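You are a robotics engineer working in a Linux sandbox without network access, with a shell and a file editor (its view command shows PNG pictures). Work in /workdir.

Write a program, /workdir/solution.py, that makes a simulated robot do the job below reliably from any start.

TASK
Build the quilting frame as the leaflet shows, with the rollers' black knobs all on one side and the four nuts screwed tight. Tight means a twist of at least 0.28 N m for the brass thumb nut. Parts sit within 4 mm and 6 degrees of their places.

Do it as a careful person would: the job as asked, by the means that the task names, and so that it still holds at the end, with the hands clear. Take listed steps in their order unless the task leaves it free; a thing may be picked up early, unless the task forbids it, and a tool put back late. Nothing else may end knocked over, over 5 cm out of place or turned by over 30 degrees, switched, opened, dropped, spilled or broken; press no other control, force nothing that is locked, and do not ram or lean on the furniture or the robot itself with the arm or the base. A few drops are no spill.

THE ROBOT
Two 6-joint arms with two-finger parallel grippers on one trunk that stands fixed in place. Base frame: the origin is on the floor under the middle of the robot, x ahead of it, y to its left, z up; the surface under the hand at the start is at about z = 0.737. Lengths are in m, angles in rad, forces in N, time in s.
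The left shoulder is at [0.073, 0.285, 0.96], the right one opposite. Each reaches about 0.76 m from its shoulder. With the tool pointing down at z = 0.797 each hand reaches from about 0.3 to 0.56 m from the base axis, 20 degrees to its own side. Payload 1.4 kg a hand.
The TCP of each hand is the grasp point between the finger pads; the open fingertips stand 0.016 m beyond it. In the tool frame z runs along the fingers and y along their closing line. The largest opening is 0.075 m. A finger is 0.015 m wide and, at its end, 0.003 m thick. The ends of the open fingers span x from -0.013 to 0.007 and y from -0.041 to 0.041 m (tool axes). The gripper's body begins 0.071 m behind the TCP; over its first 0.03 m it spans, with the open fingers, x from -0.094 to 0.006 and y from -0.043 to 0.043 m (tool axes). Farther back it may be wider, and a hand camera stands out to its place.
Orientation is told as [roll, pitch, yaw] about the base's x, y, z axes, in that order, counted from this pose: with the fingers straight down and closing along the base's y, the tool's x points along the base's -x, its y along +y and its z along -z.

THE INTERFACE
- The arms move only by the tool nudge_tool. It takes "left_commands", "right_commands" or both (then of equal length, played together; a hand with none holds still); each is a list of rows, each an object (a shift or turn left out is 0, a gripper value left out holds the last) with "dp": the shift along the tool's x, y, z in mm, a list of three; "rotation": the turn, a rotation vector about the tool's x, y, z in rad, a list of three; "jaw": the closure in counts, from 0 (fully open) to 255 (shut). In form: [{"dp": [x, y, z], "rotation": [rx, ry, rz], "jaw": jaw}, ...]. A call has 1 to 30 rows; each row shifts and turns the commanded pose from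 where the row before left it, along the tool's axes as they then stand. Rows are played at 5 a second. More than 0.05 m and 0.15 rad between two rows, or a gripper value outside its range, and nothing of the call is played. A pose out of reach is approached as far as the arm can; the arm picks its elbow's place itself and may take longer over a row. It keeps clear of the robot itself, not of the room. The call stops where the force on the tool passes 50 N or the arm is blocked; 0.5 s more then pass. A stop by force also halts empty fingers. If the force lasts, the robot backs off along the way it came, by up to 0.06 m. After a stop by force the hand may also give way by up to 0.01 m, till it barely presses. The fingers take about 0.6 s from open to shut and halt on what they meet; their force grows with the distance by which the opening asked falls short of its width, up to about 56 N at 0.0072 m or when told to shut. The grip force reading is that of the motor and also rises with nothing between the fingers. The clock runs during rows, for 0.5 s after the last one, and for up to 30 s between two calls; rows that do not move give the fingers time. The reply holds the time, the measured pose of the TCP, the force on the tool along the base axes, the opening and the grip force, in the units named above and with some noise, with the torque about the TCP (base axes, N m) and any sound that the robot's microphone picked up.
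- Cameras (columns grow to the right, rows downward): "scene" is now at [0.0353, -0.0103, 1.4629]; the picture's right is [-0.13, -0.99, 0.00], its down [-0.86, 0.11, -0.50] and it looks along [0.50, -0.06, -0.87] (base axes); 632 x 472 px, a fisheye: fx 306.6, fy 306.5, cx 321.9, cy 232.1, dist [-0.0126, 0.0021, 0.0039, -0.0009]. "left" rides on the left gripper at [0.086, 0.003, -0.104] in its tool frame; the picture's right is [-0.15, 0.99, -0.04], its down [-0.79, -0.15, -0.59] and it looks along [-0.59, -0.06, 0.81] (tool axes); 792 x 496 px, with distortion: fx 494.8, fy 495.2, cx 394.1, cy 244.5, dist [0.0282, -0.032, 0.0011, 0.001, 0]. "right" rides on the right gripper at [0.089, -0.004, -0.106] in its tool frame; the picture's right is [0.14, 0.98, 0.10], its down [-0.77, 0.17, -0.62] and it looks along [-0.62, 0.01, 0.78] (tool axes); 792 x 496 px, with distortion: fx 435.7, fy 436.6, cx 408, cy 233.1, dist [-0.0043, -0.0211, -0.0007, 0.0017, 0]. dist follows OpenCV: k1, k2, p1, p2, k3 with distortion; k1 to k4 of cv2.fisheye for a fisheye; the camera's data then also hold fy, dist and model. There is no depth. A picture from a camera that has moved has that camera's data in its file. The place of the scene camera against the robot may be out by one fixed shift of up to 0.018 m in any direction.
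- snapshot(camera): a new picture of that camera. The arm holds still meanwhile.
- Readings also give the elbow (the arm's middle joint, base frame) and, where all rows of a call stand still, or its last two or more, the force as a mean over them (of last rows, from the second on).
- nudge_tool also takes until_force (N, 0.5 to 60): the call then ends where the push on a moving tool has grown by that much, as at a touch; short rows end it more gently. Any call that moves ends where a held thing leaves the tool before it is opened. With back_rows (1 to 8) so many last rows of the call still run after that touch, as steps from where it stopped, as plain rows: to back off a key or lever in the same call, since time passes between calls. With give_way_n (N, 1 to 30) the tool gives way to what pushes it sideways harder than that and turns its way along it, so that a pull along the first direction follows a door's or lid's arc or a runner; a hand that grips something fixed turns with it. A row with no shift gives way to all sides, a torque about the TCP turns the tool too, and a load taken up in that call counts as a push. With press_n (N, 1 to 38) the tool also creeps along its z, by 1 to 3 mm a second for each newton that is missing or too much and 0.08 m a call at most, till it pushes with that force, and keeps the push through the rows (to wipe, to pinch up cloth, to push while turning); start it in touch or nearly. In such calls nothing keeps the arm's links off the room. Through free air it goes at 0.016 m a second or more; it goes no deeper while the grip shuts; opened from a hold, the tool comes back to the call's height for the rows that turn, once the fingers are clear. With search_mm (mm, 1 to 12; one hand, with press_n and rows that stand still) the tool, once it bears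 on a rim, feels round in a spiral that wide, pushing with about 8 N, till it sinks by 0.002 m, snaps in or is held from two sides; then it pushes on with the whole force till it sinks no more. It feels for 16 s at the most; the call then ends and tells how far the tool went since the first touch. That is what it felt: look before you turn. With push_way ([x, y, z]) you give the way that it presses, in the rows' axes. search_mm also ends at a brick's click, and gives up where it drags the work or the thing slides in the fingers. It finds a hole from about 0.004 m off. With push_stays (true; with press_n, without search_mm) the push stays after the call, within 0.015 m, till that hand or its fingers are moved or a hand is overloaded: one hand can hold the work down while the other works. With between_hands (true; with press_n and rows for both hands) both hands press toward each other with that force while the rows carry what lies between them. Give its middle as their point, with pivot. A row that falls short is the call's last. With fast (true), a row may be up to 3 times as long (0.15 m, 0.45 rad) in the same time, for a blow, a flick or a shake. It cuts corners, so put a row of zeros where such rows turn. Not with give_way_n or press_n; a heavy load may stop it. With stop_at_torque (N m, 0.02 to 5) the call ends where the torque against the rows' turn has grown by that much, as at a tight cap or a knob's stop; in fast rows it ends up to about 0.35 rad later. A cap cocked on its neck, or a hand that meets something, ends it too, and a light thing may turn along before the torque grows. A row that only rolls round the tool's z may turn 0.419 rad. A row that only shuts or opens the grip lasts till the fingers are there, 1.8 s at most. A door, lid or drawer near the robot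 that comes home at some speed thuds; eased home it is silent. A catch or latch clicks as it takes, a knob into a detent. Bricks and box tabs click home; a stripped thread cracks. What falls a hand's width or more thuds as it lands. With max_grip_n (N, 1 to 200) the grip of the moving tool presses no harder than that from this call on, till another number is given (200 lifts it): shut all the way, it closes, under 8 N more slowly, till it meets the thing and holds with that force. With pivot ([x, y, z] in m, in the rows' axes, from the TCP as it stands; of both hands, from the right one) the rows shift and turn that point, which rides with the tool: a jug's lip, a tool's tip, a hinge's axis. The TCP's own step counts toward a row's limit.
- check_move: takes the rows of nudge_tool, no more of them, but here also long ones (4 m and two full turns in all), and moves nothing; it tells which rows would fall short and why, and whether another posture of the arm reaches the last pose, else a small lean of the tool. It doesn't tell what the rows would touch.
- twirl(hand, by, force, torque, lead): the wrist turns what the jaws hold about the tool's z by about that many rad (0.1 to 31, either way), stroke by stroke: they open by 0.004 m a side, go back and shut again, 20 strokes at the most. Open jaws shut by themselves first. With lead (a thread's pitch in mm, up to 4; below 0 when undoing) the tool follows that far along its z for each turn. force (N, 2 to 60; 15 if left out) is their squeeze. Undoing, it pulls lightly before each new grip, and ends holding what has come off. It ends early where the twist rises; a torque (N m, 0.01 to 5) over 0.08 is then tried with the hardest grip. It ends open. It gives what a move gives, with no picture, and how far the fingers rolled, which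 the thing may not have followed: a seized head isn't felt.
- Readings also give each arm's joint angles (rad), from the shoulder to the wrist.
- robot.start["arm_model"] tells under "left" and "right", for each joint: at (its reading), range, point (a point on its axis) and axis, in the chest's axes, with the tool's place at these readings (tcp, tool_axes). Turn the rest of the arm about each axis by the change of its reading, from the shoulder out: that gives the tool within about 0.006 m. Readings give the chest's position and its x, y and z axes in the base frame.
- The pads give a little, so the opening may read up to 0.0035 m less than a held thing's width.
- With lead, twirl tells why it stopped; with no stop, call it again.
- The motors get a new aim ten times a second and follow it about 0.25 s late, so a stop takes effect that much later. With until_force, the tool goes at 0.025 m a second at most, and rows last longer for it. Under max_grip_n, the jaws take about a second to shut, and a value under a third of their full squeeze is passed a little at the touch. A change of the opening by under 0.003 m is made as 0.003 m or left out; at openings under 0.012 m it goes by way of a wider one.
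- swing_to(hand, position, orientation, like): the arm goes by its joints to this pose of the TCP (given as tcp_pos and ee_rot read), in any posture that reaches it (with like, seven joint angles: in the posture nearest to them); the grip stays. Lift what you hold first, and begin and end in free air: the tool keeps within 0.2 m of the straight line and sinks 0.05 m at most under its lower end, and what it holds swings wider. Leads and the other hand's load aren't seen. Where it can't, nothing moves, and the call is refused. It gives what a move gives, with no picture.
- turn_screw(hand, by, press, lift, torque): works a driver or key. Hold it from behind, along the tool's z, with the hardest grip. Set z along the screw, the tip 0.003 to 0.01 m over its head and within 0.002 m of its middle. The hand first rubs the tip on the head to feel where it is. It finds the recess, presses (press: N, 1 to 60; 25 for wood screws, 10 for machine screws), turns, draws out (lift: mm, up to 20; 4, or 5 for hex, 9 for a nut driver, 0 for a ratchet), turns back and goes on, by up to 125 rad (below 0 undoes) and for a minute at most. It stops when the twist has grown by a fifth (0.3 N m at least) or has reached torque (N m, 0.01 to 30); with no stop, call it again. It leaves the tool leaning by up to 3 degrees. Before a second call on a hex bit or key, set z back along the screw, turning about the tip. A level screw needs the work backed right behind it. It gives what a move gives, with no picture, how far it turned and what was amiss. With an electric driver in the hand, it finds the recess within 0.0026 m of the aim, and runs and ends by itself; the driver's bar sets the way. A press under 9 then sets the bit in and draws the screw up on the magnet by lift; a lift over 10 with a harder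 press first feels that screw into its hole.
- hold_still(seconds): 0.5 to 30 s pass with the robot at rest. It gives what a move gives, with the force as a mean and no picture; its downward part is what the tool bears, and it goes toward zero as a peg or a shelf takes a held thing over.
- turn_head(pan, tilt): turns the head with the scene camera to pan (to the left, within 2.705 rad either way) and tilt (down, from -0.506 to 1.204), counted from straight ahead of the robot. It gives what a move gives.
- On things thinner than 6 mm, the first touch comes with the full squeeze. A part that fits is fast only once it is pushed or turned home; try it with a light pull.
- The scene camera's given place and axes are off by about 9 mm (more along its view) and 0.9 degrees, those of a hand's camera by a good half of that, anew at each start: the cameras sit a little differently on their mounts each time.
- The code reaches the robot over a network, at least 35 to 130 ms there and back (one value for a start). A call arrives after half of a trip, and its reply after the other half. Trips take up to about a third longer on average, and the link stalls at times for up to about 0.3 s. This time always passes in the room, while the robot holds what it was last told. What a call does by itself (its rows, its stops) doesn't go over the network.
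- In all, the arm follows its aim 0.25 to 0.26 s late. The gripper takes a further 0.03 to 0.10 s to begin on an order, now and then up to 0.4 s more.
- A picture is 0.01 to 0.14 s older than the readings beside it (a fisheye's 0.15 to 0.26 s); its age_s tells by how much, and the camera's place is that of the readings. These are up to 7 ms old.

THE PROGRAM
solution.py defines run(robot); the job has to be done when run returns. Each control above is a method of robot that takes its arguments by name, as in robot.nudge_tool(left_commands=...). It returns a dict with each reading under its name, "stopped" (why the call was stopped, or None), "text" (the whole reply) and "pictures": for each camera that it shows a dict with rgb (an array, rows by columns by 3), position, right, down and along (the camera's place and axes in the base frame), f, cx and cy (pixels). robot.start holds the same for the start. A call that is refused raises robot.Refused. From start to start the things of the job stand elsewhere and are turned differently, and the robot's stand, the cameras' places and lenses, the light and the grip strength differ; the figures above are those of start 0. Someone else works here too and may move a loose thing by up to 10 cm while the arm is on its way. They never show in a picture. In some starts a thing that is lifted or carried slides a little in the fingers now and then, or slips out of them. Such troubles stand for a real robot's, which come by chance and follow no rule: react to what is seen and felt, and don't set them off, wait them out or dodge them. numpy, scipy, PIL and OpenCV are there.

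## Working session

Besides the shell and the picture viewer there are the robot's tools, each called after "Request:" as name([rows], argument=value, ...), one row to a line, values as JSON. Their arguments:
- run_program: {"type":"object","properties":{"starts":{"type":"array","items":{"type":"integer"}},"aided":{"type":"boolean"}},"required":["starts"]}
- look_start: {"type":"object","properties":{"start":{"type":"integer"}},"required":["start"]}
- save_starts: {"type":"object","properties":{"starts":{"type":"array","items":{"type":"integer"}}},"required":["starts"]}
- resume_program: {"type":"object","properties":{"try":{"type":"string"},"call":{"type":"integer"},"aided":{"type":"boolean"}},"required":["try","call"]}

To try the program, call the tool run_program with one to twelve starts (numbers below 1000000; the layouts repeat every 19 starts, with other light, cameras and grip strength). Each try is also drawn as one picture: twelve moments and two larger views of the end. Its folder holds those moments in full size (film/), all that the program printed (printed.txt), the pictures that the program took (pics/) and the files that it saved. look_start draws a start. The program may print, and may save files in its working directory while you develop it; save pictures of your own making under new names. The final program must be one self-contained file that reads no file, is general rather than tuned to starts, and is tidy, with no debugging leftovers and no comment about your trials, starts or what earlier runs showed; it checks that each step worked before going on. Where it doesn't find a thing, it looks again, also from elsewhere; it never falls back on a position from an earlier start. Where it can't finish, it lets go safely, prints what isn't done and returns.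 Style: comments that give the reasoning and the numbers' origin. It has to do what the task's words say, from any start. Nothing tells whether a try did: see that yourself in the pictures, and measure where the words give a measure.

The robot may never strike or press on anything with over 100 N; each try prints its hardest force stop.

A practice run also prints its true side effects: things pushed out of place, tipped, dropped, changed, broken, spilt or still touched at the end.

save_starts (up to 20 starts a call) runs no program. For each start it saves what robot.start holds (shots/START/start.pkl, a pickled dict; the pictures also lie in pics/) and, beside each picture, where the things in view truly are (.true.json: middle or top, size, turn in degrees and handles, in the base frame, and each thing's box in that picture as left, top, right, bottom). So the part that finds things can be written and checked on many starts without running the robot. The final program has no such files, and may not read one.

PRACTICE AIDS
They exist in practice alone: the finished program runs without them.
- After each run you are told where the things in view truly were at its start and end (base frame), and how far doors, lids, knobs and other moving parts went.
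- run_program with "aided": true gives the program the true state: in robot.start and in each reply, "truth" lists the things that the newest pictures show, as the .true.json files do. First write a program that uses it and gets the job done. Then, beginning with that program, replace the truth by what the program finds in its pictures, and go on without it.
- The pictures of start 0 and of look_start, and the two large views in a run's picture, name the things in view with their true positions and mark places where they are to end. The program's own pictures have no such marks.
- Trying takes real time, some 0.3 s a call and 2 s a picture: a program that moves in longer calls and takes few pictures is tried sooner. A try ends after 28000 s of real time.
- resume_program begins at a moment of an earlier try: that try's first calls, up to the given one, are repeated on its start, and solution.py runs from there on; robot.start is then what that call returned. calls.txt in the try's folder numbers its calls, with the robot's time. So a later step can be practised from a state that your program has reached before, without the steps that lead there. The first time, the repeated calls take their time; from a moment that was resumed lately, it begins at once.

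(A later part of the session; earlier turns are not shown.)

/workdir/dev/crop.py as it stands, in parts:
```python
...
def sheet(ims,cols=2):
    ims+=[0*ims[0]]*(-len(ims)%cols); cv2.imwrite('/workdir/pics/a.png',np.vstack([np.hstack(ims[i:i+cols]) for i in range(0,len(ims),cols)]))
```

```bash
cd /workdir && cat src/g_job.py | head -420
```

```text
def frame_places(base):
    """The leaflet's steps.  Within a step the far places come first: the hand then never has
    to reach over what it has built."""
    def place(kind, x, y, z, entry, supports=(), yaw=0.0):
        return Place(kind, base, flat(np.array([x, y, z]) * MM, yaw), entry, supports)

    sides, rail_top = (SOCKET_Y, -SOCKET_Y), LEG_BODY + RAIL_HEIGHT
    legs = [place('leg', x, y, 0, TENON) for x in (SOCKET_X, -SOCKET_X) for y in sides]
    rails = [place('rail', 0, y, LEG_BODY + RAIL_HEIGHT / 2, STUD, legs[i::2]) for i, y in enumerate(sides)]
    rollers = [place('roller', k * NOTCH_PITCH, 0, rail_top - NOTCH_DEPTH + AXLE / 2, 19, rails, -np.pi / 2)
               for k in (1, 0, -1)]
    keepers = [place('keeper', 0, y, rail_top + KEEPER_HEIGHT / 2, STUD - RAIL_HEIGHT, legs[i::2])
               for i, y in enumerate(sides)]
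    nuts = [place('nut', *leg.relative[:2, 3] / MM, LEG_BODY + STUD + NUT_HEIGHT / 2 - NUT_ENTRY, NUT_ENTRY, [leg])
            for leg in legs]
    return legs + rails + rollers + keepers + nuts


def holder_places(board):
    """Where the legs and the rollers wait."""
    rack = [[k * RACK_PITCH, RACK_Y, RACK_HEIGHT] for k in np.arange(-1.5, 2)]
    cradle = [[CRADLE_X, CRADLE_Y + k * CRADLE_PITCH, CRADLE_AXIS] for k in (-1, 0, 1)]
    return [Place(kind, board, flat(np.array(point) * MM))
            for kind, points in (('leg', rack), ('roller', cradle)) for point in points]


# How many degrees short of lying upright, or on its side, a part may be let go and still fall
# that way: some 12 to 20 less than its section's tipping angle.
SHORT_OF_FLAT = dict(keeper=[46], rail=[22, 32], nut=[45, 10])
TWIST = .4  # N m: the 0.28 that is asked, and enough to spare for the reading's error


class Lowering:
    """Brings a held part down into its place.  The wrist is far too soft to slide a part that
    bears on a rim, so after a miss the part is lifted and aimed anew."""
    HOVER = .003  # over a rim: heights are known to about 1 mm, and corrections err by as much

    def __init__(self, world, arm, place, symmetry, look):
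        self.world, self.arm, self.part, self.look = world, arm, arm.held, look
        self.place, self.symmetry, self.entry = place, symmetry, place.entry * world.mm
        self.end = -EZ * TENON * world.mm * (place.kind == 'leg')  # the point that has to fit
        self.holes = np.outer([-1, 1], EX) * SOCKET_X * world.mm * (place.kind in BARS and place.entry > 0)
        self.rim, self.first_held = self.entry, self.part.relative

    def seat(self):
        return self.world.where(self.place) @ self.symmetry

    def above(self, height):
        """The hand's pose with the part so high over its seat."""
        return shifted(self.seat() @ inverse(self.part.relative), height * EZ)

    def height(self):
        """Over the seat; of a bar at the higher hole, as one hole may take and the other miss."""
        M = self.arm.true_pose(self.arm.q) @ self.part.relative
        return (apply(M, self.holes) - apply(self.seat(), self.holes))[:, 2].max()

    def swing(self):
        """How the part's end moves for each radian of the shoulder."""
        return self.arm.jacobian(self.arm.q, apply(self.part.relative, self.end))[:3, 1]

    def aim(self, aside):
        """Hover where the shoulder alone will bring the end to the middle of its opening."""
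        yaw = dict(leg=15, nut=200).get(self.part.kind, 6)
        for _ in range(3):
            self.look()
            before, slant = self.arm.q, self.swing() / self.swing()[2]
            goal = shifted(self.above(self.rim), aside + self.HOVER * slant)
            self.arm.settle(goal, apply(self.part.relative, self.end), (.5, .5, 1.3, 20, 20, yaw), 5, slant)
            if self.arm.q is before:
                break

    def dip(self, height):
        """Down by the shoulder alone: friction keeps the other joints exactly where they are,
        whereas a straight move strays by a millimetre or two."""
        step = np.eye(6)[1] * (height - self.height()) / self.swing()[2]
        self.arm.follow([self.arm.q + step / 2, self.arm.q + step], 0 * EZ)
        print('      dip', round(self.height() * 1000, 1))

    def lower(self):
        """Straight down in stages, till the part stays behind."""
        while True:
            goal = max(self.height() - .009, -.003)
            self.arm.move(self.above(goal), .004, -EZ * bool(self.entry))
            print('      lower', round(goal * 1000, 1), round(self.height() * 1000, 1))
            if goal == -.003 or self.height() > goal + .005:
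                return

    def wiggle(self, radius, push):
        """A push with a small spiral and some twisting slips a part off a rounded edge."""
        M, path = self.above(self.height()), []
        for i, share in enumerate([*np.linspace(0, 1, 21), .6, .2, 0]):
            offset = share * radius * turn(i * np.pi / 4 * EZ)[:, 0]
            twist = share * 10 * radius * np.sin(i * 1.2) * EZ
            path.append(self.arm.reach(shifted(turned(M, twist, self.seat()[:3, 3]), offset), .01))
        self.arm.follow([q for q in path if q is not None] or [self.arm.q], -push * EZ)
        print('      wiggled', round(self.height() * 1000, 1))

    def insert(self, attempts):
        """Returns whether the part got home, or so near that it will fall the rest of the way."""
        home = np.clip(self.entry / 4, .002, .005) + .002 * self.holes.any()
        for attempt in attempts:
            if self.rim < self.entry:  # it is in, but binds
                self.wiggle(.004, 4)
            else:
                # A picture can be a millimetre out, so later tries go round the aim.
                aside = turn(2.4 * attempt * EZ)[:, 0] * (attempt > 1) * (.5 + attempt / 10) * MM
                self.arm.move(self.above(self.rim + self.HOVER + MM), .004, 0 * EZ if attempt else None)
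                self.aim(aside)
                self.dip(self.rim - .005)
                if self.height() > max(self.rim - .004, home):
                    self.wiggle(.004, 3)
            if self.height() < min(self.rim, self.entry - .003):
                self.lower()
            self.look(loaded=True)
            print('      seen', round(self.height() * 1000, 1))
            if self.height() < home:
                return True
            self.rim = self.height() if self.height() < self.entry - .004 else max(self.height(), self.entry)
            self.world.loosen(self.world.base, spread(.5, 0, 0, .2))
            if norm(difference(self.part.relative, self.first_held)[3:]) > 12 * DEG:
                break  # it has swung between the pads so far that the hand's way must be planned anew
        return False


class Screwing:
    """Turns a nut with the fingers: the hand swings round the stud, opens and swings back.
    The robot's own twirl would need the hand upright, which the far studs do not allow."""

    def __init__(self, world, planner, place):
        self.world, self.planner, self.place, self.nut = world, planner, place, place.part
        self.arm, self.tilt, self.first, self.last = planner.strokes(self.nut, self.seat())
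        self.middle = self.yaw = (self.first + self.last) / 2
        self.unseen = np.inf  # how far the nut has been turned since the last picture

    def seat(self):
        return shifted(self.world.where(self.place), -THREAD * self.world.mm * EZ)

    def gap(self):
        return (self.nut.pose - self.seat())[2, 3]

    def hold(self, yaw):
        return self.planner.nut_grip(self.nut.pose, yaw, self.tilt)

    def swing(self, yaw, force=None):
        """Round the stud to a yaw; returns the torque that is read about the vertical."""
        yaws = np.linspace(self.yaw, yaw, int(abs(yaw - self.yaw) / .125) + 2)[1:]
        path = [self.arm.reach(self.hold(y), .01) for y in yaws]
        if any(q is None for q in path):
            raise Trouble('a nut has got out of reach')
        self.arm.follow(path, force)
        self.yaw = yaw
        return self.arm.value('moment')[2]

    def grasp(self, yaw, force):
        w, arm = self.world, self.arm
        self.swing(yaw)
        for _ in range(3):
            if self.unseen > 150 * DEG:
                w.loosen(w.base, spread(.4, 0, 0, .1))  # it creeps on the mat
                w.look(arm)
                self.unseen = 0.0
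            arm.settle(self.hold(yaw), PADS, (1.8, 1.8, 1.8, 40, 40, 80), tries=3)
            arm.jaws(0, force)
            if -.004 < arm.opening - NUT_DIAMETER * w.mm < .002:
                return
            arm.jaws(NUT_OPENING)
            self.unseen = np.inf
        raise Trouble('the grip missed a nut on its stud')

    def stroke(self, push):
        """The gentle grip lets the pads slide before they drag the frame, and at the seat.  There
        they roll off the nut after 70 degrees or more, so the last millimetre's strokes are shorter."""
        lead = PITCH * MM / (2 * np.pi)
        angle = min(self.first - self.last, 60 * DEG + max(0, self.gap() - .9 * MM) / lead)
        self.grasp(self.middle + angle / 2, 12)
        try:
            self.swing(self.middle - angle / 2, -push * EZ)
        finally:
            if self.arm.opening < .015 and self.gap() < .002:  # they did roll off, so it is at its seat
                self.world.put(self.nut, self.world.base, self.seat(), spread(.35, .15, .05, 0))
        self.arm.jaws(NUT_OPENING)
        self.unseen += angle
        sunk = lead * angle
        self.nut.relative = shifted(self.nut.relative, -EZ * np.clip(self.gap(), 0, sunk))
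        self.world.loosen(self.nut, spread(0, .4 * sunk / MM, 0, 0))
        self.world.refresh()
        return sunk

    def tighten(self, force):
        """A short, firm stroke in steps of 5 degrees, each of which adds about 0.07 N m.  Returns
        the twist reached: the torque read, less the joints' friction as felt with open jaws."""
        yaws = self.middle + np.arange(25, -26, -5) * DEG
        yaws = yaws[(yaws < self.first + DEG) & (yaws > self.last - DEG)]
        self.swing(yaws[0])
        friction = np.median([self.swing(yaw) for yaw in yaws[2::2]])
        self.unseen = np.inf
        self.grasp(yaws[0], force)
        twists = [0.0]
        for yaw in yaws[1:]:
            twists.append(self.swing(yaw, 0 * EZ) - friction)
            if sorted(twists)[-2] > TWIST:  # twice, as one reading may be a stray
                break
        print('      twist', force, round(friction, 2), np.round(twists, 2).tolist(), 'gap', round(self.gap() * 1000, 1))
        self.arm.follow([self.arm.q], 0 * EZ)
        self.arm.jaws(NUT_OPENING)
        return sorted(twists)[-2]

    def run_down(self):
        """Gently to the seat, and one stroke more."""
        left = self.gap()
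        for i in itertools.count():
            seated = self.gap() < .3 * MM or left < -1.5 * MM
            left -= self.stroke(3 if i < 2 else 1)  # a push of 3 N starts the thread
            print('      stroke', i, round(self.gap() * 1000, 1), round(left * 1000, 1))
            if seated:
                break
        if self.gap() > .002:
            raise Trouble('a nut is stuck above its seat')

    def make_tight(self):
        for force in (40, 200, 200):
            twist = self.tighten(force)
            if twist > TWIST:
                break
            if twist < TWIST / 3:  # not at the seat yet
                for _ in range(3):
                    self.stroke(1)
        if twist < TWIST - .05:
            raise Trouble(f'a nut took a twist of only {twist:.2f} N m')
        if self.gap() > .002:
            raise Trouble('a nut is stuck above its seat')
        self.place.tight = True


class Builder:
    """The job itself.  Each step looks before it acts, and checks what came of it."""

    def __init__(self, robot):
        self.link = Link(robot)
        self.world = World(self.link)
        self.places, self.holders = frame_places(self.world.base), holder_places(self.world.board)
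        self.finder, self.planner = Finder(self.world, self.holders + self.places), Planner(self.world)
        self.grip = self.watcher = None

    # --- getting about
    def park(self, arm):
        """Out to the side, where the arm hides nothing from the head camera.  Not with a part,
        which would fall to the floor if it slipped there."""
        w, goal = self.world, tool_pose([.25, .5 * arm.side, .99], .8 * arm.side)
        if not arm.held and norm(arm.pose[:3, 3] - goal[:3, 3]) > .04:
            blind = w.board.relative is None  # at the start the hands are above everything
            arm.follow(self.planner.eased(arm, [arm.q, arm.reach(goal)]) if blind else self.planner.way(arm, goal))
            arm.anchor()  # rows are relative, so their small errors add up
            w.refresh()

    def travel(self, arm, goal):
        self.watcher = None
        self.world.refresh()
        self.park(self.world.other(arm))
        arm.follow(self.planner.way(arm, goal))
        self.world.refresh()

    def rise(self, arm, height, step=.008):
        """Straight up; where the arm is too short for that, up and back along the fingers."""
        start = arm.true_pose(arm.q)
        for share in (0, .3, .7):
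            path = arm.line(shifted(start, height * unit(EZ - share * 3 * start[:3, 2])), step)
            if path:
                break
        else:
            path = self.planner.eased(arm, [arm.q, self.planner.raised(arm, arm.q, start, start[2, 3] + height, 0)])
        arm.follow(path)
        self.world.refresh()

    def sight(self, point, stances):
        """Bring a hand to the best of some stances (cost, arm, yaw from its heading, tilt, camera's
        height over the board) that shows a point below the fingertips.  Returns its arm, or None."""
        w, options = self.world, []
        for cost, arm, yaw, tilt, height in stances:
            out = point[:2] - arm.foot
            M = tool_pose(0 * EZ, np.arctan2(out[1], out[0]) + yaw, tilt)
            ray = M[:3, :3] @ [-.44, 0, .9]
            eye = point + ray / ray[2] * (w.board.pose[2, 3] + height - point[2])
            M = shifted(M, eye - apply(M, arm.camera[:3, 3]))
            hidden = cast(w.known() + [DECK_SCREEN], eye, [point - eye])[0][0] < .88
            options.append((cost + self.planner.strain(arm, M, 0) + 2 * hidden, arm, M))
        for cost, arm, M in sorted(options, key=by_cost):
            if cost < np.inf:
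                self.park(w.other(arm))
                if self.planner.hand_gap(arm, arm.reach(M), M, .075) > .02:
                    with contextlib.suppress(NoWay):
                        self.travel(arm, M)
                        if arm.opening < .07:
                            arm.jaws(.075)
                        return arm
        return None

    def view(self, point, suspects=None, swing=0.0, arms=None):
        """Look down at a point with a free hand's camera; with the head's if none gets there."""
        arm = self.sight(point, [((yaw - swing) ** 2 / 2 + tilt + 2 * norm(point[:2] - arm.foot), arm, yaw, tilt, .32)
                                 for arm in arms or self.world.arms if not arm.held
                                 for yaw in np.arange(-1.2, 1.3, .4) for tilt in (-.15, .1, .35)])
        return self.world.look(arm, suspects) if arm else self.overview(suspects)

    def watch(self, holder):
        """A hand's own camera cannot tell how a long part has swung toward it between the pads.
        So let the other hand look along the closing line; returns its arm, or None."""
        arm, point = self.world.other(holder), holder.held.pose[:3, 3]
        out, line = point[:2] - arm.foot, holder.pose[:2, 1] * np.sign(holder.pose[1, 1] * holder.side)
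        best = np.arctan2(line[1], line[0]) - np.arctan2(out[1], out[0])
        level = point[2] - self.world.board.pose[2, 3]
        stances = itertools.product(np.arange(-.9, 1, .15), (.4, .55, .7), (.15, .19, .23))
        return self.sight(point, [(2 * off ** 2 + 4 * height + tilt, arm, best + off, tilt, level + height)
                                  for off, tilt, height in stances])

    def stand_back(self):
        """Both arms out of the way, so that what is planned next does not depend on them."""
        for arm in sorted(self.world.arms, key=lambda arm: arm is not self.watcher):
            self.park(arm)
        self.watcher = None
        self.planner.memo.clear()

    def overview(self, suspects=None):
        self.stand_back()
        return self.world.look(None, suspects)

    # --- finding
    def survey(self):
        """Find the board, then what stands in its holders, then the loose parts."""
        w = self.world
        self.stand_back()
        for pan, tilt in ((0, 1.05), (.3, .95), (-.3, .95), (0, 1.2)):
            self.link.call('turn_head', pan=pan, tilt=tilt)
            picture = w.snapshot()
            if self.finder.board(picture):
                break
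        else:
            raise Trouble('the project board is not to be seen')
        for leg, hole in zip(w.missing('leg'), self.holders):
            w.put(leg, w.board, w.where(hole), spread(.6, .3, .2, 2))
        for arm, y in itertools.product(w.arms[::-1], (.1, .33)):
            picture = self.view(apply(w.board.pose, [0, y * arm.side, 0]), arms=[arm])
        self.finder.seated(picture, 'roller')
        # A part that stays unknown may be bumped into, or have another laid on it.
        for swing in (0, .6, -.6):
            kinds = [kind for kind in ('keeper', 'rail', 'nut', 'roller') if w.missing(kind)]
            self.seek(kinds, 1, swing, tumbled=['roller'])

    def loose(self, kind):
        return [b for b in self.world.known(kind) if all(place.part is not b for place in self.places)]

    def seek(self, kinds, spare, swing=0.0, **options):
        """The head camera is too coarse to tell how a part lies: it only shows where to look
        with a hand.  spare: how many spots to try beyond the number of parts that are missing."""
        w, picture = self.world, self.overview() if kinds else None
        for kind, spots in [(kind, self.finder.proposals(picture, kind)) for kind in kinds]:
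            tried, count = [], len(w.missing(kind)) + spare
            for point, _ in spots:
                fresh = all(norm(point - other) > .06 for other in tried) and not self.finder.explained(point)
                if fresh and w.missing(kind) and len(tried) < count:
                    self.finder.parts(self.view(point, swing=swing), **options)
                    tried.append(point)

    def search(self, kind):
        """Look till a part of this kind is at hand: where one was last seen or else behind the leg
        rack, then where the head camera suggests, then all over the work area."""
        w = self.world
        last = next((b.pose[:2, 3] for b in w.missing(kind) if b.pose[2, 3]), apply(w.board.pose, [0, -.48, 0])[:2])
        spots = apply(w.board.pose, [[x, y, 0] for x in (0, -.18, .16) for y in np.arange(-.48, .5, .16)])
        spots = [np.r_[last, spots[0, 2]], None, *sorted(spots, key=lambda spot: norm(spot[:2] - last))]
        for swing, count, proof in ((0, 2, PROOF), (.7, 2, PROOF), (-.7, None, .7 * PROOF), (.4, None, .4 * PROOF)):
            for spot in spots[:count]:
                missing = w.missing(kind)
                # The first round is also for a part that is not needed yet, but may be in the way.
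                if not missing or self.loose(kind) and swing:
                    return
                if spot is None:
                    self.seek([kind], 1 if self.loose(kind) else 3, swing, proof=proof, tumbled=[kind])
                else:
                    self.finder.parts(self.view(spot, swing=swing), proof, [kind])
                for part in missing:
                    if part.parent and w.doubt(part) > 2 * MM:  # one picture does not tell how high it lies
                        self.examine(part, swing - np.copysign(1, swing))

    def examine(self, part, swing=0.0):
        """Look anew how a part lies; it counts as missing unless it shows."""
        self.finder.review(self.view(apply(part.pose, part.bounds[0]), {part: TUMBLE}, swing), part)
        if self.gone(part):
            self.world.forget(part)

    @staticmethod
    def gone(part):
        """Whether a part should have shown in the last picture, and did not."""
        return part.match < GOOD_MATCH - .05 and part.seen > 8

    def confirm(self, part, seek):
        """Raise unless a part showed in the last picture, or does from elsewhere within seek of
        where it is believed; it then counts as missing."""
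        if part.match < GOOD_MATCH:
            self.view(part.pose[:3, 3], {self.world.base: SHOVE, part: seek}, swing=.4)
        if self.gone(part):
            self.world.forget(part)
            raise Trouble(f'a {part.kind} is not where it was expected')

    # --- taking and putting
    def choose(self, place):
        """Which part to take how, and where to: its place, or a spot for a change of grip.  Empty if
        there is no way.  What lies on the base goes first, before the frame is built over it."""
        parts = self.loose(place.kind)
        if not parts:
            raise Trouble(f'no {place.kind} is to be seen')
        self.stand_back()
        urgent = [part for part in parts if part.parent is self.world.base]
        return self.cheapest(urgent, place) or self.cheapest([part for part in parts if part not in urgent], place)

    def cheapest(self, parts, place):
        planner, goal = self.planner, self.world.where(place)[:3, 3]
        parts = sorted(parts, key=lambda b: norm(b.pose[:3, 3] - goal))
        best = (np.inf,)
        for part in parts:
```

```bash
cd /workdir && sed -n 420,790p src/g_job.py
```

```text
        for part in parts:
            # A part that lies farther off is better kept for a place nearer to it.
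            detour = 4 * (norm(part.pose[:3, 3] - goal) - norm(parts[0].pose[:3, 3] - goal))
            plan = planner.transfer(part, place, best[0] - detour) if best[0] > .5 else None
            if plan:
                best = (plan[0] + detour, *plan[1:], place, part)
        for part in parts:
            if best[0] > 2:
                plan = planner.relay(part, place, self.relay_spots(part, place), best[0] - 1)
                best = (*plan, part) if plan else best
        return best[1:]

    def relay_spots(self, part, place):
        """Where a part can wait for a new grip: a leg in a free socket, a keeper bar on the rollers,
        anything on the mat.  What lies on a wrong face is also tipped over by a quarter turn."""
        w, spots = self.world, []
        upward = abs(part.pose[2, 2]) if part.kind == 'keeper' else 1 if part.kind == 'roller' else part.pose[2, 2]
        roll = np.arccos(round(.7 * upward))
        if part.kind == 'leg':
            roll = np.pi / 2 * (upward < UPRIGHT)
            spots += [Place('leg', w.base, socket.relative, socket.entry)
                      for socket in self.places[3::-1] if not socket.part and socket is not place]
        if part.kind == 'keeper':
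            height = LEG_BODY + RAIL_HEIGHT - NOTCH_DEPTH + (AXLE + ROLLER_DIAMETER + KEEPER_HEIGHT) / 2
            spots.append(Place('keeper', w.base, flat([0, 0, height * MM])))
        arms = [min(w.arms, key=lambda arm: norm(arm.foot - M[:2, 3])) for M in (part.pose, w.where(place))]
        ways = [] if part.kind == 'leg' and not roll else [(arms, roll, 0 * EX)]
        if roll and part.kind != 'leg':
            ways.insert(0, (arms[:1], roll - np.pi / 2, SHORT_OF_FLAT[part.kind][int(roll > 2)] * DEG * EX))
        if part.parent in w.arms and ways:  # if it has swung between the pads, it can go down end first
            ways += [([part.parent], roll, k * turn_of(self.grip.relative @ part.relative)) for k in (1, -1)]
        for way in ways:
            spots += itertools.islice(self.planner.free_spots(part, *way), 24 if roll else 10)
        return spots

    def shove(self, part):
        """Slide a part to where it can be gripped; False if that cannot be done."""
        w, plan = self.world, self.planner.shove(part)
        if not plan:
            return False
        _, arm, M, shift, notch = plan
        print('TAKE shove', part.kind, plan[0], arm.name, np.arccos(-M[2, 2]) / DEG, shift * 1000, notch)
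        relative = inverse(part.pose) @ M
        arm.jaws(0, 12)
        self.approach(part, arm, relative, (.012, .004))
        arm.settle(shifted(part.pose @ relative, notch * .004 * EZ), PADS, (2, 2, 1.5, 40, 40, 40), tries=3)
        for goal in (part.pose @ relative, shifted(part.pose @ relative, shift)):
            arm.move(goal, .005, -4 * EZ if notch else None)
        w.put(part, part.parent, shifted(part.pose, shift), SHOVE)
        w.forget(part)  # it may have turned or stayed behind
        self.rise(arm, .04)
        self.finder.parts(self.view(part.pose[:3, 3]))
        return True

    def approach(self, part, arm, relative, heights):
        """Come down on a pose on a part by way of some heights, looking before each."""
        w = self.world
        self.travel(arm, shifted(part.pose @ relative, .04 * EZ))
        for height in heights:
            before = part.pose
            picture = w.look(arm, {w.base: SHOVE, part: TUMBLE})
            if height == heights[0]:
                self.finder.review(picture, part)
            if self.gone(part):
                w.forget(part)
                raise Trouble(f'a {part.kind} is no longer where it was')
            if norm(difference(part.pose, before) * [1, 1, 1, .02, .02, .06]) > .008:
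                raise Trouble(f'a {part.kind} has moved')
            goal = shifted(part.pose @ relative, height * EZ)
            if self.planner.hand_gap(arm, arm.q, part.pose @ relative, arm.opening, (part,), wary=False) < -.002:
                raise Trouble(f'there is less room round a {part.kind} than it seemed')
            arm.move(goal, .007)
            if height == heights[0]:
                self.line_up(arm, goal)

    @staticmethod
    def line_up(arm, goal):
        """Before the fingertips go down beside a part: one that lands on it can flick it away."""
        if norm(arm.settle(goal, PADS, (1.6, 1.6, 3, 50, 50, 50), tries=4)[:3]) > .007:
            raise Trouble(f'the {arm.name} hand does not get where it should')

    def take(self, part, arm, grip):
        w = self.world
        self.planner.failed.append((part, grip))  # till the part is in the hand
        arm.jaws(grip.opening)
        self.approach(part, arm, grip.relative, (.016, .004))
        side = 1 if grip.opening - grip.width < .012 else 1.6
        miss = arm.settle(part.pose @ grip.relative, PADS, (side, side, 1, 25, 25, 25), tries=4)
        if norm(miss[:3]) > .005:
            raise Trouble(f'the hand does not get to a {part.kind}')
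        # Shut gently first, so that the part is centred and not flicked away.
        arm.jaws(0, 12)
        arm.jaws(0)
        if not -.004 < arm.opening - grip.width < .002:
            arm.jaws(grip.opening)
            w.forget(part)
            raise Trouble(f'the grip missed a {part.kind}')
        w.refresh()
        w.put(part, arm, self.squared(arm, part, grip), np.array([.8, .4, .8, 8 + 500 * grip.askew, 14, 8]) * 1e-3)
        arm.held, self.grip = self.planner.failed.pop()
        self.rise(arm, .025 + (STUD * w.mm if part.pose[2, 3] > w.base.pose[2, 3] + .06 else 0), .005)
        self.check_grip(arm)

    @staticmethod
    def squared(arm, part, grip):
        """A part's pose once the pads have centred it and turned it square to themselves."""
        relative, planned = inverse(arm.pose) @ part.pose, inverse(grip.relative)
        relative = turned(relative, np.cross(relative[:3, :3] @ grip.relative[:3, 1], EY), 0 * EZ)
        relative[1, 3] = planned[1, 3]
        return arm.pose @ relative

    def check_grip(self, arm, loaded=False, suspects=None):
        """See how the part sits in the fingers now."""
        w, part = self.world, arm.held
        if arm.opening < self.grip.width / 2:
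            raise Trouble(f'a {part.kind} slipped out of the fingers')
        w.loosen(part, SLIP / 12)
        before, slips = w.save(), {part: SLIP, **(suspects or {})}
        if self.watcher:
            w.look(self.watcher, slips)
        picture = w.look(arm, suspects if self.watcher else slips, loaded)
        if self.watcher and part.match < GOOD_MATCH - .1:  # the other hand took something behind it for the part
            w.restore(before)
            w.absorb(picture, slips, loaded)

    def put(self, arm, place):
        """Bring the held part over its place, lower it in, let go and see how it sits."""
        w, part = self.world, arm.held
        symmetry = self.planner.best_turn(arm, place, self.grip.opening)
        if symmetry is None:
            raise Trouble(f'a {part.kind} cannot be put down with this grip')
        work = Lowering(w, arm, place, symmetry, functools.partial(self.check_grip, arm))
        self.travel(arm, work.above(work.entry + .016))
        if place.entry and part.kind == 'leg':
            self.watcher = self.watch(arm)
        self.check_grip(arm, suspects={w.base: SHOVE})
        if not place.entry:
            work.lower()
        elif sum((b.match - .4) * b.seen for b in w.family(w.base)) < -3:
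            raise Trouble('the base is no longer where it was')
        elif not work.insert([0]):
            if part.kind in BARS:  # a bar hides both studs from its hand's camera
                self.watcher = self.watch(arm)
            if not work.insert(range(1, 9)):
                self.rise(arm, work.entry + .012 + np.ptp(apply(part.pose, work.holes)[:, 2]) - work.height(), .004)
                raise Trouble(f'a {part.kind} does not go in')
        self.let_go(arm, place)
        self.check_put(arm, part, place, symmetry)

    def let_go(self, arm, place):
        w, part = self.world, arm.held
        arm.follow([arm.q], 0 * EZ)  # takes the load off
        arm.jaws(self.grip.opening)
        arm.held = None
        w.put(part, place.parent, part.pose, TUMBLE)
        w.loosen(w.base, spread(1, 0, 0, .4))
        if place.landing is not place:
            # Out from under the part.  Should it come along on the lower pad, it is tipped off while low.
            arm.move(shifted(arm.pose, -.025 * arm.pose[:3, 2]), .005)
            arm.jaws(self.grip.opening + .006)
            M = arm.true_pose(arm.q)
            M = turned(M, .5 * np.cross(M[:3, 1], unit(M[:3, 1] * [1, 1, 0])), apply(M, PADS))
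            if arm.line(M) and self.planner.hand_gap(arm, arm.q, M, arm.opening, (part,)) > 0:
                arm.move(M)
        self.rise(arm, .035)

    def check_put(self, arm, part, place, symmetry):
        """See whether a part has stayed where it was put; if that is in doubt, also from elsewhere."""
        w, suspects = self.world, {self.world.base: SHOVE, part: TUMBLE}
        deviations = spread(.6, 1.5, .7, 2 * (part.kind == 'leg')) if place.entry else spread(2, .5, 0, 2)
        # What was felt to go home can hardly be elsewhere, even if it shows poorly, dark on dark.
        for second, least in enumerate((GOOD_MATCH, .35 if place.entry else GOOD_MATCH - .05)):
            w.put(part, place.parent, w.where(place.landing) @ symmetry, deviations)
            if second:
                self.view(part.pose[:3, 3], suspects, swing=.4)
            else:
                w.look(arm, suspects)
            there = part.match > least or second and part.seen < 8
            if there and (not place.entry or self.adopt(part, place)):
                return
        if not there:
            w.forget(part)
        raise Trouble(f'a {part.kind} does not sit right' if there else f'a {part.kind} is not where it was put')

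    def adopt(self, part, place):
        """Whether a part sits in a place; the seat then tells its pose better than a picture does."""
        M = min(self.planner.goals(place), key=lambda M: norm(difference(part.pose, M)))
        if part.kind == 'nut':  # it may be anywhere down its thread
            M = shifted(M, np.clip((part.pose - M)[2, 3], -THREAD * MM, 0) * EZ)
        axis = 0 if part.kind == 'roller' else 2
        print('      sits', difference(part.pose, M) * 1000, part.match) if norm((part.pose - M)[:3, 3]) < .03 else 0
        if norm((part.pose - M)[:3, 3]) > .0028 or norm((part.pose - M)[:3, axis]) > 2.5 * DEG:
            return False
        deviations = spread(.35, .8 if part.kind == 'nut' else .1, .05, 2 * (part.kind == 'leg'))
        self.world.put(part, place.parent, M, deviations)
        place.part = part
        return True

    # --- the steps
    def fill(self, place):
        for _ in range(5):
            if not self.holder():
                self.search(place.kind)
            if arm := self.holder():
                target = self.fitting(arm, [place]) or self.fitting(arm, self.relay_spots(arm.held, place))
                self.put(arm, target or place)
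            elif any(self.adopt(part, place) for part in self.loose(place.kind)):
                return
            elif plan := self.choose(place):
                arm, grip, target, part = plan
                print('TAKE', part.kind, self.places.index(place), arm.name, target is place, np.arccos(-(part.pose @ grip.relative)[2, 2]) / DEG, grip.width)
                self.take(part, arm, grip)
                self.put(arm, target)
            elif not any(self.shove(part) for part in self.loose(place.kind)):
                for part in self.loose(place.kind):  # perhaps they lie otherwise than it seemed
                    self.examine(part)
                raise Trouble(f'there is no way to get a {place.kind} to its place')
            if place.part:
                return
        raise Trouble(f'a {place.kind} does not get to its place')

    def holder(self):
        return next((arm for arm in self.world.arms if arm.held), None)

    def fitting(self, arm, places):
        """The first of some places at which a hand can put down what it holds."""
        return next((p for p in places if self.planner.best_turn(arm, p, self.grip.opening) is not None), None)

    def screw(self, place, firmly):
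        w, nut = self.world, place.part
        for arm in w.arms:
            if norm(arm.pose[:3, 3] - nut.pose[:3, 3]) > .1:
                self.park(arm)
        work = Screwing(w, self.planner, place)
        print('SCREW', work.arm.name, np.array([work.tilt, work.first, work.last]) / DEG, work.gap())
        work.arm.jaws(NUT_OPENING)
        self.travel(work.arm, shifted(work.hold(work.yaw), .02 * EZ))
        w.look(work.arm, {w.base: SHOVE})
        if nut.match < GOOD_MATCH - .1:
            place.part = None
            self.confirm(nut, spread(0, 4, 0, 0))
            place.part = nut
            self.travel(work.arm, shifted(work.hold(work.yaw), .02 * EZ))
            work.arm.jaws(NUT_OPENING)
        self.line_up(work.arm, shifted(work.hold(work.yaw), .018 * EZ))
        work.arm.move(work.hold(work.yaw), .005)
        if work.gap() > .6 * MM:
            work.run_down()
        if firmly:
            work.make_tight()
        self.rise(work.arm, .035)
        w.loosen(w.base, spread(1, 0, 0, .5))  # a firm twist can turn it a little
        w.look(work.arm, {w.base: SHOVE})

    def fit(self, place, firmly=False):
        if not place.part:
            self.fill(place)
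        if place.kind == 'nut' and not place.tight:
            self.screw(place, firmly)

    def prepare(self):
        """A rail that no grip could take straight to its place is first laid ready, while no leg
        stands in the hand's way."""
        w, planner = self.world, self.planner
        places = [place for place in self.places if place.kind == 'rail']
        self.empty_hands()
        for _ in range(5):
            self.search('rail')
            self.stand_back()
            before = w.save()
            for leg, socket in zip(w.known('leg'), self.places):
                w.put(leg, w.base, w.where(socket), np.zeros(6))
            rails = [rail for rail in w.known('rail') if not any(planner.transfer(rail, place) for place in places)]
            w.restore(before)
            self.stand_back()
            for rail in rails:
                place = places[int(apply(inverse(w.base.pose), rail.pose[:3, 3])[1] < .1)]
                plan = planner.relay(rail, place, self.relay_spots(rail, place), np.inf)
                if plan:
                    print('TAKE early', plan[0], plan[1].name, np.arccos(-(rail.pose @ plan[2].relative)[2, 2]) / DEG, plan[2].width)
                    self.take(rail, *plan[1:3])
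                    self.put(plan[1], plan[3])
                if plan or self.shove(rail):
                    break
            else:
                return

    def recover(self):
        """After trouble: note what has fallen, get the hands clear, and see where board and base are."""
        w = self.world
        for arm in w.arms:
            lost = arm.held and arm.opening < self.grip.width / 2
            if lost:
                w.forget(arm.held)
                arm.held = None
            if not arm.held and arm.value('grip_force') > 5:  # it stopped while it gripped something
                arm.jaws(arm.opening + .014)
            w.refresh()
            # What has slipped may still stand between the fingers: a leg in its rack is 0.14 m high.
            if lost and (short := w.board.pose[2, 3] + .175 - arm.pose[2, 3]) > .005:
                self.rise(arm, short)
            for _ in range(2):
                if self.planner.hand_gap(arm, arm.q, arm.pose, arm.opening, load=arm.held) < .01:
                    self.rise(arm, .035, .005)
        self.overview({w.board: spread(20, 0, 0, 3), w.base: spread(40, 0, 0, 8)})

    def persist(self, step, *arguments):
        """Try a step till it works, eight times at the most."""
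        for attempt in itertools.count():
            try:
                if attempt and self.world.known():
                    self.recover()
                return step(*arguments)
            except Trouble as trouble:
                if attempt == 7:
                    raise
                print(f'Trying again, as {trouble}.')

    def build(self):
        """The nuts get their firm twist last, when no loose part is left for the base to turn against."""
        self.persist(self.survey)
        try:
            self.persist(self.prepare)
        except Trouble as trouble:
            print(f'Going on with a rail not laid ready, as {trouble}.')
            self.persist(self.recover)
            self.persist(self.empty_hands)
        for place in self.places:
            self.persist(self.fit, place)
        for place in self.places[-4:]:
            self.persist(self.fit, place, True)

    def empty_hands(self):
        """Lay down what a hand still holds."""
        w, arm = self.world, self.holder()
        if arm:
            place = next(place for place in self.places if place.kind == arm.held.kind and not place.part)
            spot = self.fitting(arm, self.relay_spots(arm.held, place)[::-1])
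            with contextlib.suppress(Trouble):
                if spot:
                    self.put(arm, spot)
        if arm and arm.held:  # no spot suits its grip: straight down onto whatever is there
            while self.planner.hand_gap(arm, arm.q, arm.pose, arm.opening, load=arm.held) > .006:
                arm.move(shifted(arm.pose, -.006 * EZ))
                w.refresh()
            arm.jaws(self.grip.opening)
            w.put(arm.held, w.carrier(arm.held.pose), arm.held.pose, TUMBLE)
            arm.held = None
            self.rise(arm, .04)


def run(robot):
    builder = Builder(robot)
    try:
        builder.build()
    except Trouble as trouble:
        print(f'Giving up, as {trouble}.')
    try:
        builder.persist(builder.empty_hands)
        builder.persist(builder.stand_back)
    except Trouble as trouble:
        print(f'The hands may not be clear of the work, as {trouble}.')
    left = [f'{place.kind} {"tight" if place.part else "in place"}' for place in builder.places if not place.done]
    print('Not done: ' + ', '.join(left) + '.' if left else 'The frame is built and its four nuts are tight.')
```

View /workdir/runs/042_start395/film.png

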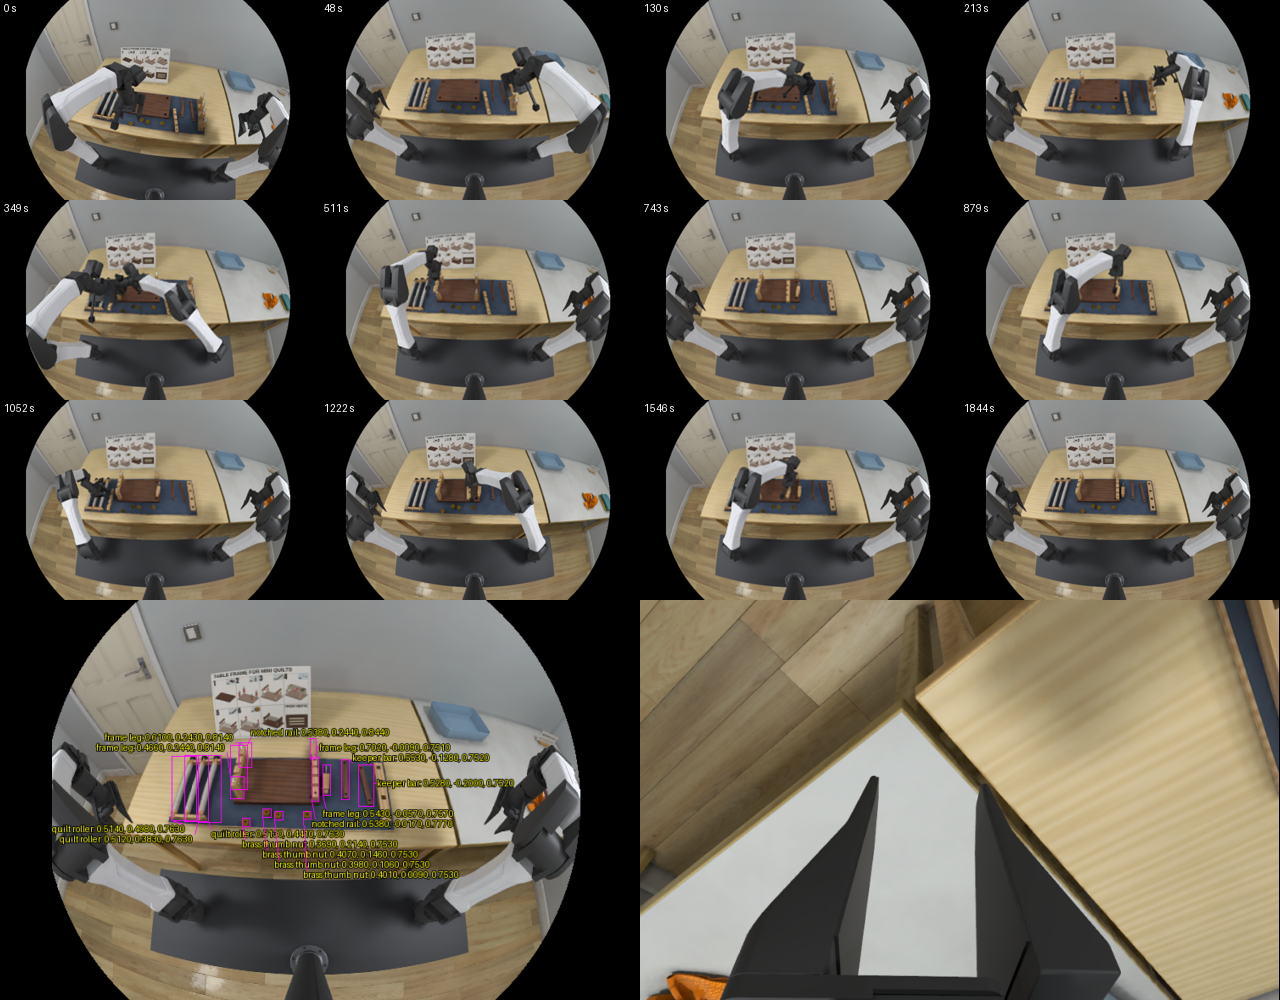

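```bash
cd /workdir && ls runs/042_start395 runs/042_start395/film && ls runs/042_start395/pics | wc -l && cat dev/stub.py dev/build.sh dev/final.sh dev/calls.py
```

```text
runs/042_start395:
calls.txt
film
film.png
pics
printed.txt
solution.py

runs/042_start395/film:
00_0s.png
01_48s.png
02_130s.png
03_213s.png
04_349s.png
05_511s.png
06_743s.png
07_879s.png
08_1052s.png
09_1222s.png
10_1546s.png
11_1844s.png
386
import sys; sys.path.insert(0,'/workdir/dev')
from dbg import *
run=logged(sol.run)
#!/bin/bash
cd /workdir && cat src/[a-z]_*.py > dev/sol.py && python3 -m py_compile dev/sol.py
#!/bin/bash
cd /workdir && cat src/[a-z]_*.py | grep -vE "^ +print\('(   |TAKE|SCREW)" > solution.py && python3 -m py_compile solution.py && awk 'length>120' solution.py | wc -l
"""per call: rows, tcp read (mm), force, joints aim-minus-read"""
import sys; sys.path.insert(0,'/workdir/dev')
from dbg import *
run=sys.argv[1]; a,b=int(sys.argv[2]),int(sys.argv[3]); side=sys.argv[4]; name=sys.argv[5] if len(sys.argv)>5 else None
L=readlog(run)
for i in range(a,b+1):
    n,k,r=L[i]
    if side+'_tcp_pos' not in r: print(i,n); continue
    rows=k.get(side+'_commands',[]); s=''
    if name and r.get('pictures'):
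        ts=[t for t in r.get('truth',[]) if NAMES.get(t['name'])==name]
        if ts:
            t=min(ts,key=lambda t:norm(np.subtract(t['centre'],r[side+'_tcp_pos']))); s='%s %s %s'%(np.array(t['centre'])*1000,t['yaw'],t['tilt'])
    dq=(np.array(r[side+'_joint angles'])-np.array(L[i-1][2].get(side+'_joint angles',r[side+'_joint angles'])))[JOINTS]*1000
    print(i,n[:5],len(rows),[x['jaw'] for x in rows if 'jaw' in x] or '',np.array(r[side+'_tcp_pos'])*1000,'dq',dq.round().astype(int).tolist(),'F',np.round(r[side+'_contact_force']).astype(int).tolist(),'w%.1f'%(r[side+'_grip_width']*1000),r['stopped'] or '',s)
```

```bash
cd /workdir && head -5 runs/042_start395/calls.txt | cut -c1-250 && wc -l runs/042_start395/calls.txt && ls runs/042_start395/pics | grep png | tr '\n' ' ' | cut -c1-4000; grep -n snapshot runs/042_start395/calls.txt | awk '{print}' | sed -n 80,200p | cut -c1-60 | tr '\n' ';' | cut -c1-5000
```

```text
1 4.7 s nudge_tool
2 5.5 s swing_to
3 8.3 s nudge_tool
4 9.2 s swing_to
5 10.3 s turn_head
771 runs/042_start395/calls.txt
000_left.png 000_right.png 000_scene.png 007_scene.png 010_right.png 012_right.png 018_left.png 020_left.png 024_scene.png 027_right.png 032_left.png 039_left.png 042_left.png 049_left.png 052_left.png 060_left.png 069_left.png 071_left.png 080_left.png 086_right.png 087_left.png 090_right.png 091_left.png 094_right.png 095_left.png 100_right.png 101_left.png 105_left.png 118_right.png 121_right.png 128_right.png 134_left.png 135_right.png 137_left.png 138_right.png 142_left.png 143_right.png 145_left.png 146_right.png 151_left.png 152_right.png 156_right.png 167_right.png 169_right.png 178_right.png 182_left.png 183_right.png 186_left.png 187_right.png 189_left.png 190_right.png 195_left.png 196_right.png 201_right.png 211_right.png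 213_right.png 221_right.png 224_left.png 225_right.png 227_left.png 228_right.png 233_left.png 234_right.png 238_left.png 239_right.png 243_right.png 252_left.png 256_scene.png 259_left.png 264_left.png 267_left.png 273_left.png 275_left.png 277_left.png 280_left.png 288_left.png 292_left.png 299_left.png 301_left.png 307_left.png 309_left.png 311_left.png 317_left.png 324_left.png 332_left.png 337_right.png 338_left.png 345_right.png 346_left.png 352_right.png 353_left.png 364_right.png 365_left.png 369_right.png 370_left.png 374_left.png 379_right.png 383_scene.png 387_right.png 389_right.png 397_right.png 399_right.png 401_right.png 405_right.png 411_right.png 415_right.png 418_right.png 422_scene.png 424_right.png 431_left.png 434_left.png 441_left.png 445_left.png 456_left.png 461_left.png 463_left.png 469_left.png 472_left.png 474_left.png 477_left.png 483_left.png 493_left.png 497_left.png 504_right.png 507_scene.png 509_right.png 514_left.png 521_left.png 524_left.png 531_left.png 534_left.png 545_left.png 550_left.png 553_left.png 559_left.png 561_left.png 563_left.png 568_left.png 575_left.png 579_left.png 585_right.png 588_scene.png 590_right.png 596_right.png 599_right.png 606_right.png 607_scene.png 609_right.png 616_right.png 624_right.png 626_right.png 633_right.png 635_right.png 644_right.png 652_left.png 654_left.png 660_left.png 662_left.png 664_left.png 666_left.png 672_left.png 676_left.png 682_right.png 685_scene.png 687_right.png 690_scene.png 693_left.png 695_left.png 701_left.png 703_left.png 709_left.png 713_left.png 722_left.png 729_left.png 731_left.png 739_left.png 742_left.png 752_left.png 758_left.png 760_left.png 766_left.png 768_left.png 770_left.png 776_left.png 783_left.png 794_left.png 798_left.png 803_right.png 806_scene.png 808_right.png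 810_right.png 816_right.png 822_right.png 
277:277 565.1 s snapshot;283:283 572.3 s snapshot;291:291 586.4 s snapshot;296:296 597.7 s snapshot;297:297 599.4 s snapshot;303:303 604.8 s snapshot;304:304 606.8 s snapshot;310:310 612.1 s snapshot;311:311 614.0 s snapshot;322:322 626.1 s snapshot;323:323 628.8 s snapshot;326:326 636.1 s snapshot;327:327 637.7 s snapshot;331:331 642.9 s snapshot;336:336 657.3 s snapshot;339:339 668.8 s snapshot;343:343 679.2 s snapshot;345:345 684.1 s snapshot;353:353 697.0 s snapshot;355:355 700.3 s snapshot;357:357 703.2 s snapshot;360:360 706.6 s snapshot;366:366 719.0 s snapshot;370:370 724.1 s snapshot;373:373 731.6 s snapshot;376:376 743.9 s snapshot;378:378 752.4 s snapshot;384:384 794.6 s snapshot;387:387 803.2 s snapshot;394:394 815.1 s snapshot;397:397 830.5 s snapshot;408:408 844.1 s snapshot;413:413 857.6 s snapshot;415:415 861.1 s snapshot;421:421 871.5 s snapshot;423:423 878.7 s snapshot;425:425 881.4 s snapshot;428:428 884.4 s snapshot;434:434 890.5 s snapshot;444:444 907.6 s snapshot;448:448 912.2 s snapshot;454:454 931.0 s snapshot;457:457 942.9 s snapshot;459:459 951.2 s snapshot;464:464 976.8 s snapshot;470:470 1007.9 s snapshot;473:473 1016.7 s snapshot;480:480 1029.1 s snapshot;483:483 1045.5 s snapshot;493:493 1057.5 s snapshot;498:498 1070.5 s snapshot;501:501 1075.2 s snapshot;507:507 1085.6 s snapshot;509:509 1092.9 s snapshot;511:511 1095.7 s snapshot;516:516 1101.7 s snapshot;522:522 1109.2 s snapshot;526:526 1114.5 s snapshot;532:532 1133.6 s snapshot;535:535 1145.7 s snapshot;537:537 1153.9 s snapshot;543:543 1204.9 s snapshot;545:545 1210.5 s snapshot;552:552 1220.6 s snapshot;553:553 1221.7 s snapshot;555:555 1239.5 s snapshot;562:562 1248.9 s snapshot;569:569 1298.0 s snapshot;571:571 1304.1 s snapshot;578:578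 1315.0 s snapshot;580:580 1323.9 s snapshot;589:589 1335.6 s snapshot;596:596 1358.8 s snapshot;598:598 1363.4 s snapshot;604:604 1372.5 s snapshot;606:606 1376.7 s snapshot;608:608 1379.1 s snapshot;610:610 1381.0 s snapshot;616:616 1388.7 s snapshot;620:620 1393.3 s snapshot;626:626 1412.3 s snapshot;629:629 1424.2 s snapshot;631:631 1432.5 s snapshot;634:634 1469.1 s snapshot;637:637 1478.7 s snapshot;639:639 1485.3 s snapshot;645:645 1532.8 s snapshot;647:647 1537.3 s snapshot;653:653 1546.5 s snapshot;656:656 1558.7 s snapshot;665:665 1573.8 s snapshot;672:672 1620.6 s snapshot;674:674 1626.7 s snapshot;681:681 1637.6 s snapshot;684:684 1650.5 s snapshot;694:694 1665.5 s snapshot;700:700 1684.5 s snapshot;702:702 1690.0 s snapshot;708:708 1700.9 s snapshot;710:710 1706.5 s snapshot;712:712 1708.9 s snapshot;718:718 1715.2 s snapshot;724:724 1721.6 s snapshot;735:735 1734.4 s snapshot;739:739 1739.7 s snapshot;744:744 1757.6 s snapshot;747:747 1769.5 s snapshot;749:749 1777.7 s snapshot;751:751 1793.3 s snapshot;757:757 1817.4 s snapshot;763:763 1826.0 s snapshot;
```

```bash
cd /workdir && cat > dev/sheet.py <<'EOF'
"""contact sheet: run first last [cols] [width]"""
import sys,glob,os,cv2,numpy as np
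run,a,b=sys.argv[1],int(sys.argv[2]),int(sys.argv[3]); cols=int(sys.argv[4]) if len(sys.argv)>4 else 4; W=int(sys.argv[5]) if len(sys.argv)>5 else 420
d=glob.glob('/workdir/runs/'+run+'*')[0]
fs=[f for f in sorted(glob.glob(d+'/pics/*.png'),key=lambda f:int(os.path.basename(f).split('_')[0])) if a<=int(os.path.basename(f).split('_')[0])<=b]
H=W*496//792; ims=[]
for f in fs:
    im=cv2.resize(cv2.imread(f),(W,H),interpolation=cv2.INTER_AREA); cv2.putText(im,os.path.basename(f)[:-4],(4,16),0,.55,(0,255,255),2); ims.append(im)
while len(ims)%cols: ims.append(np.zeros((H,W,3),np.uint8))
cv2.imwrite('/tmp/sheet.png',np.vstack([np.hstack(ims[i:i+cols]) for i in range(0,len(ims),cols)]))
EOF
python3 dev/sheet.py 042_start395 374 463 4 400
```

```text
(no output)
```

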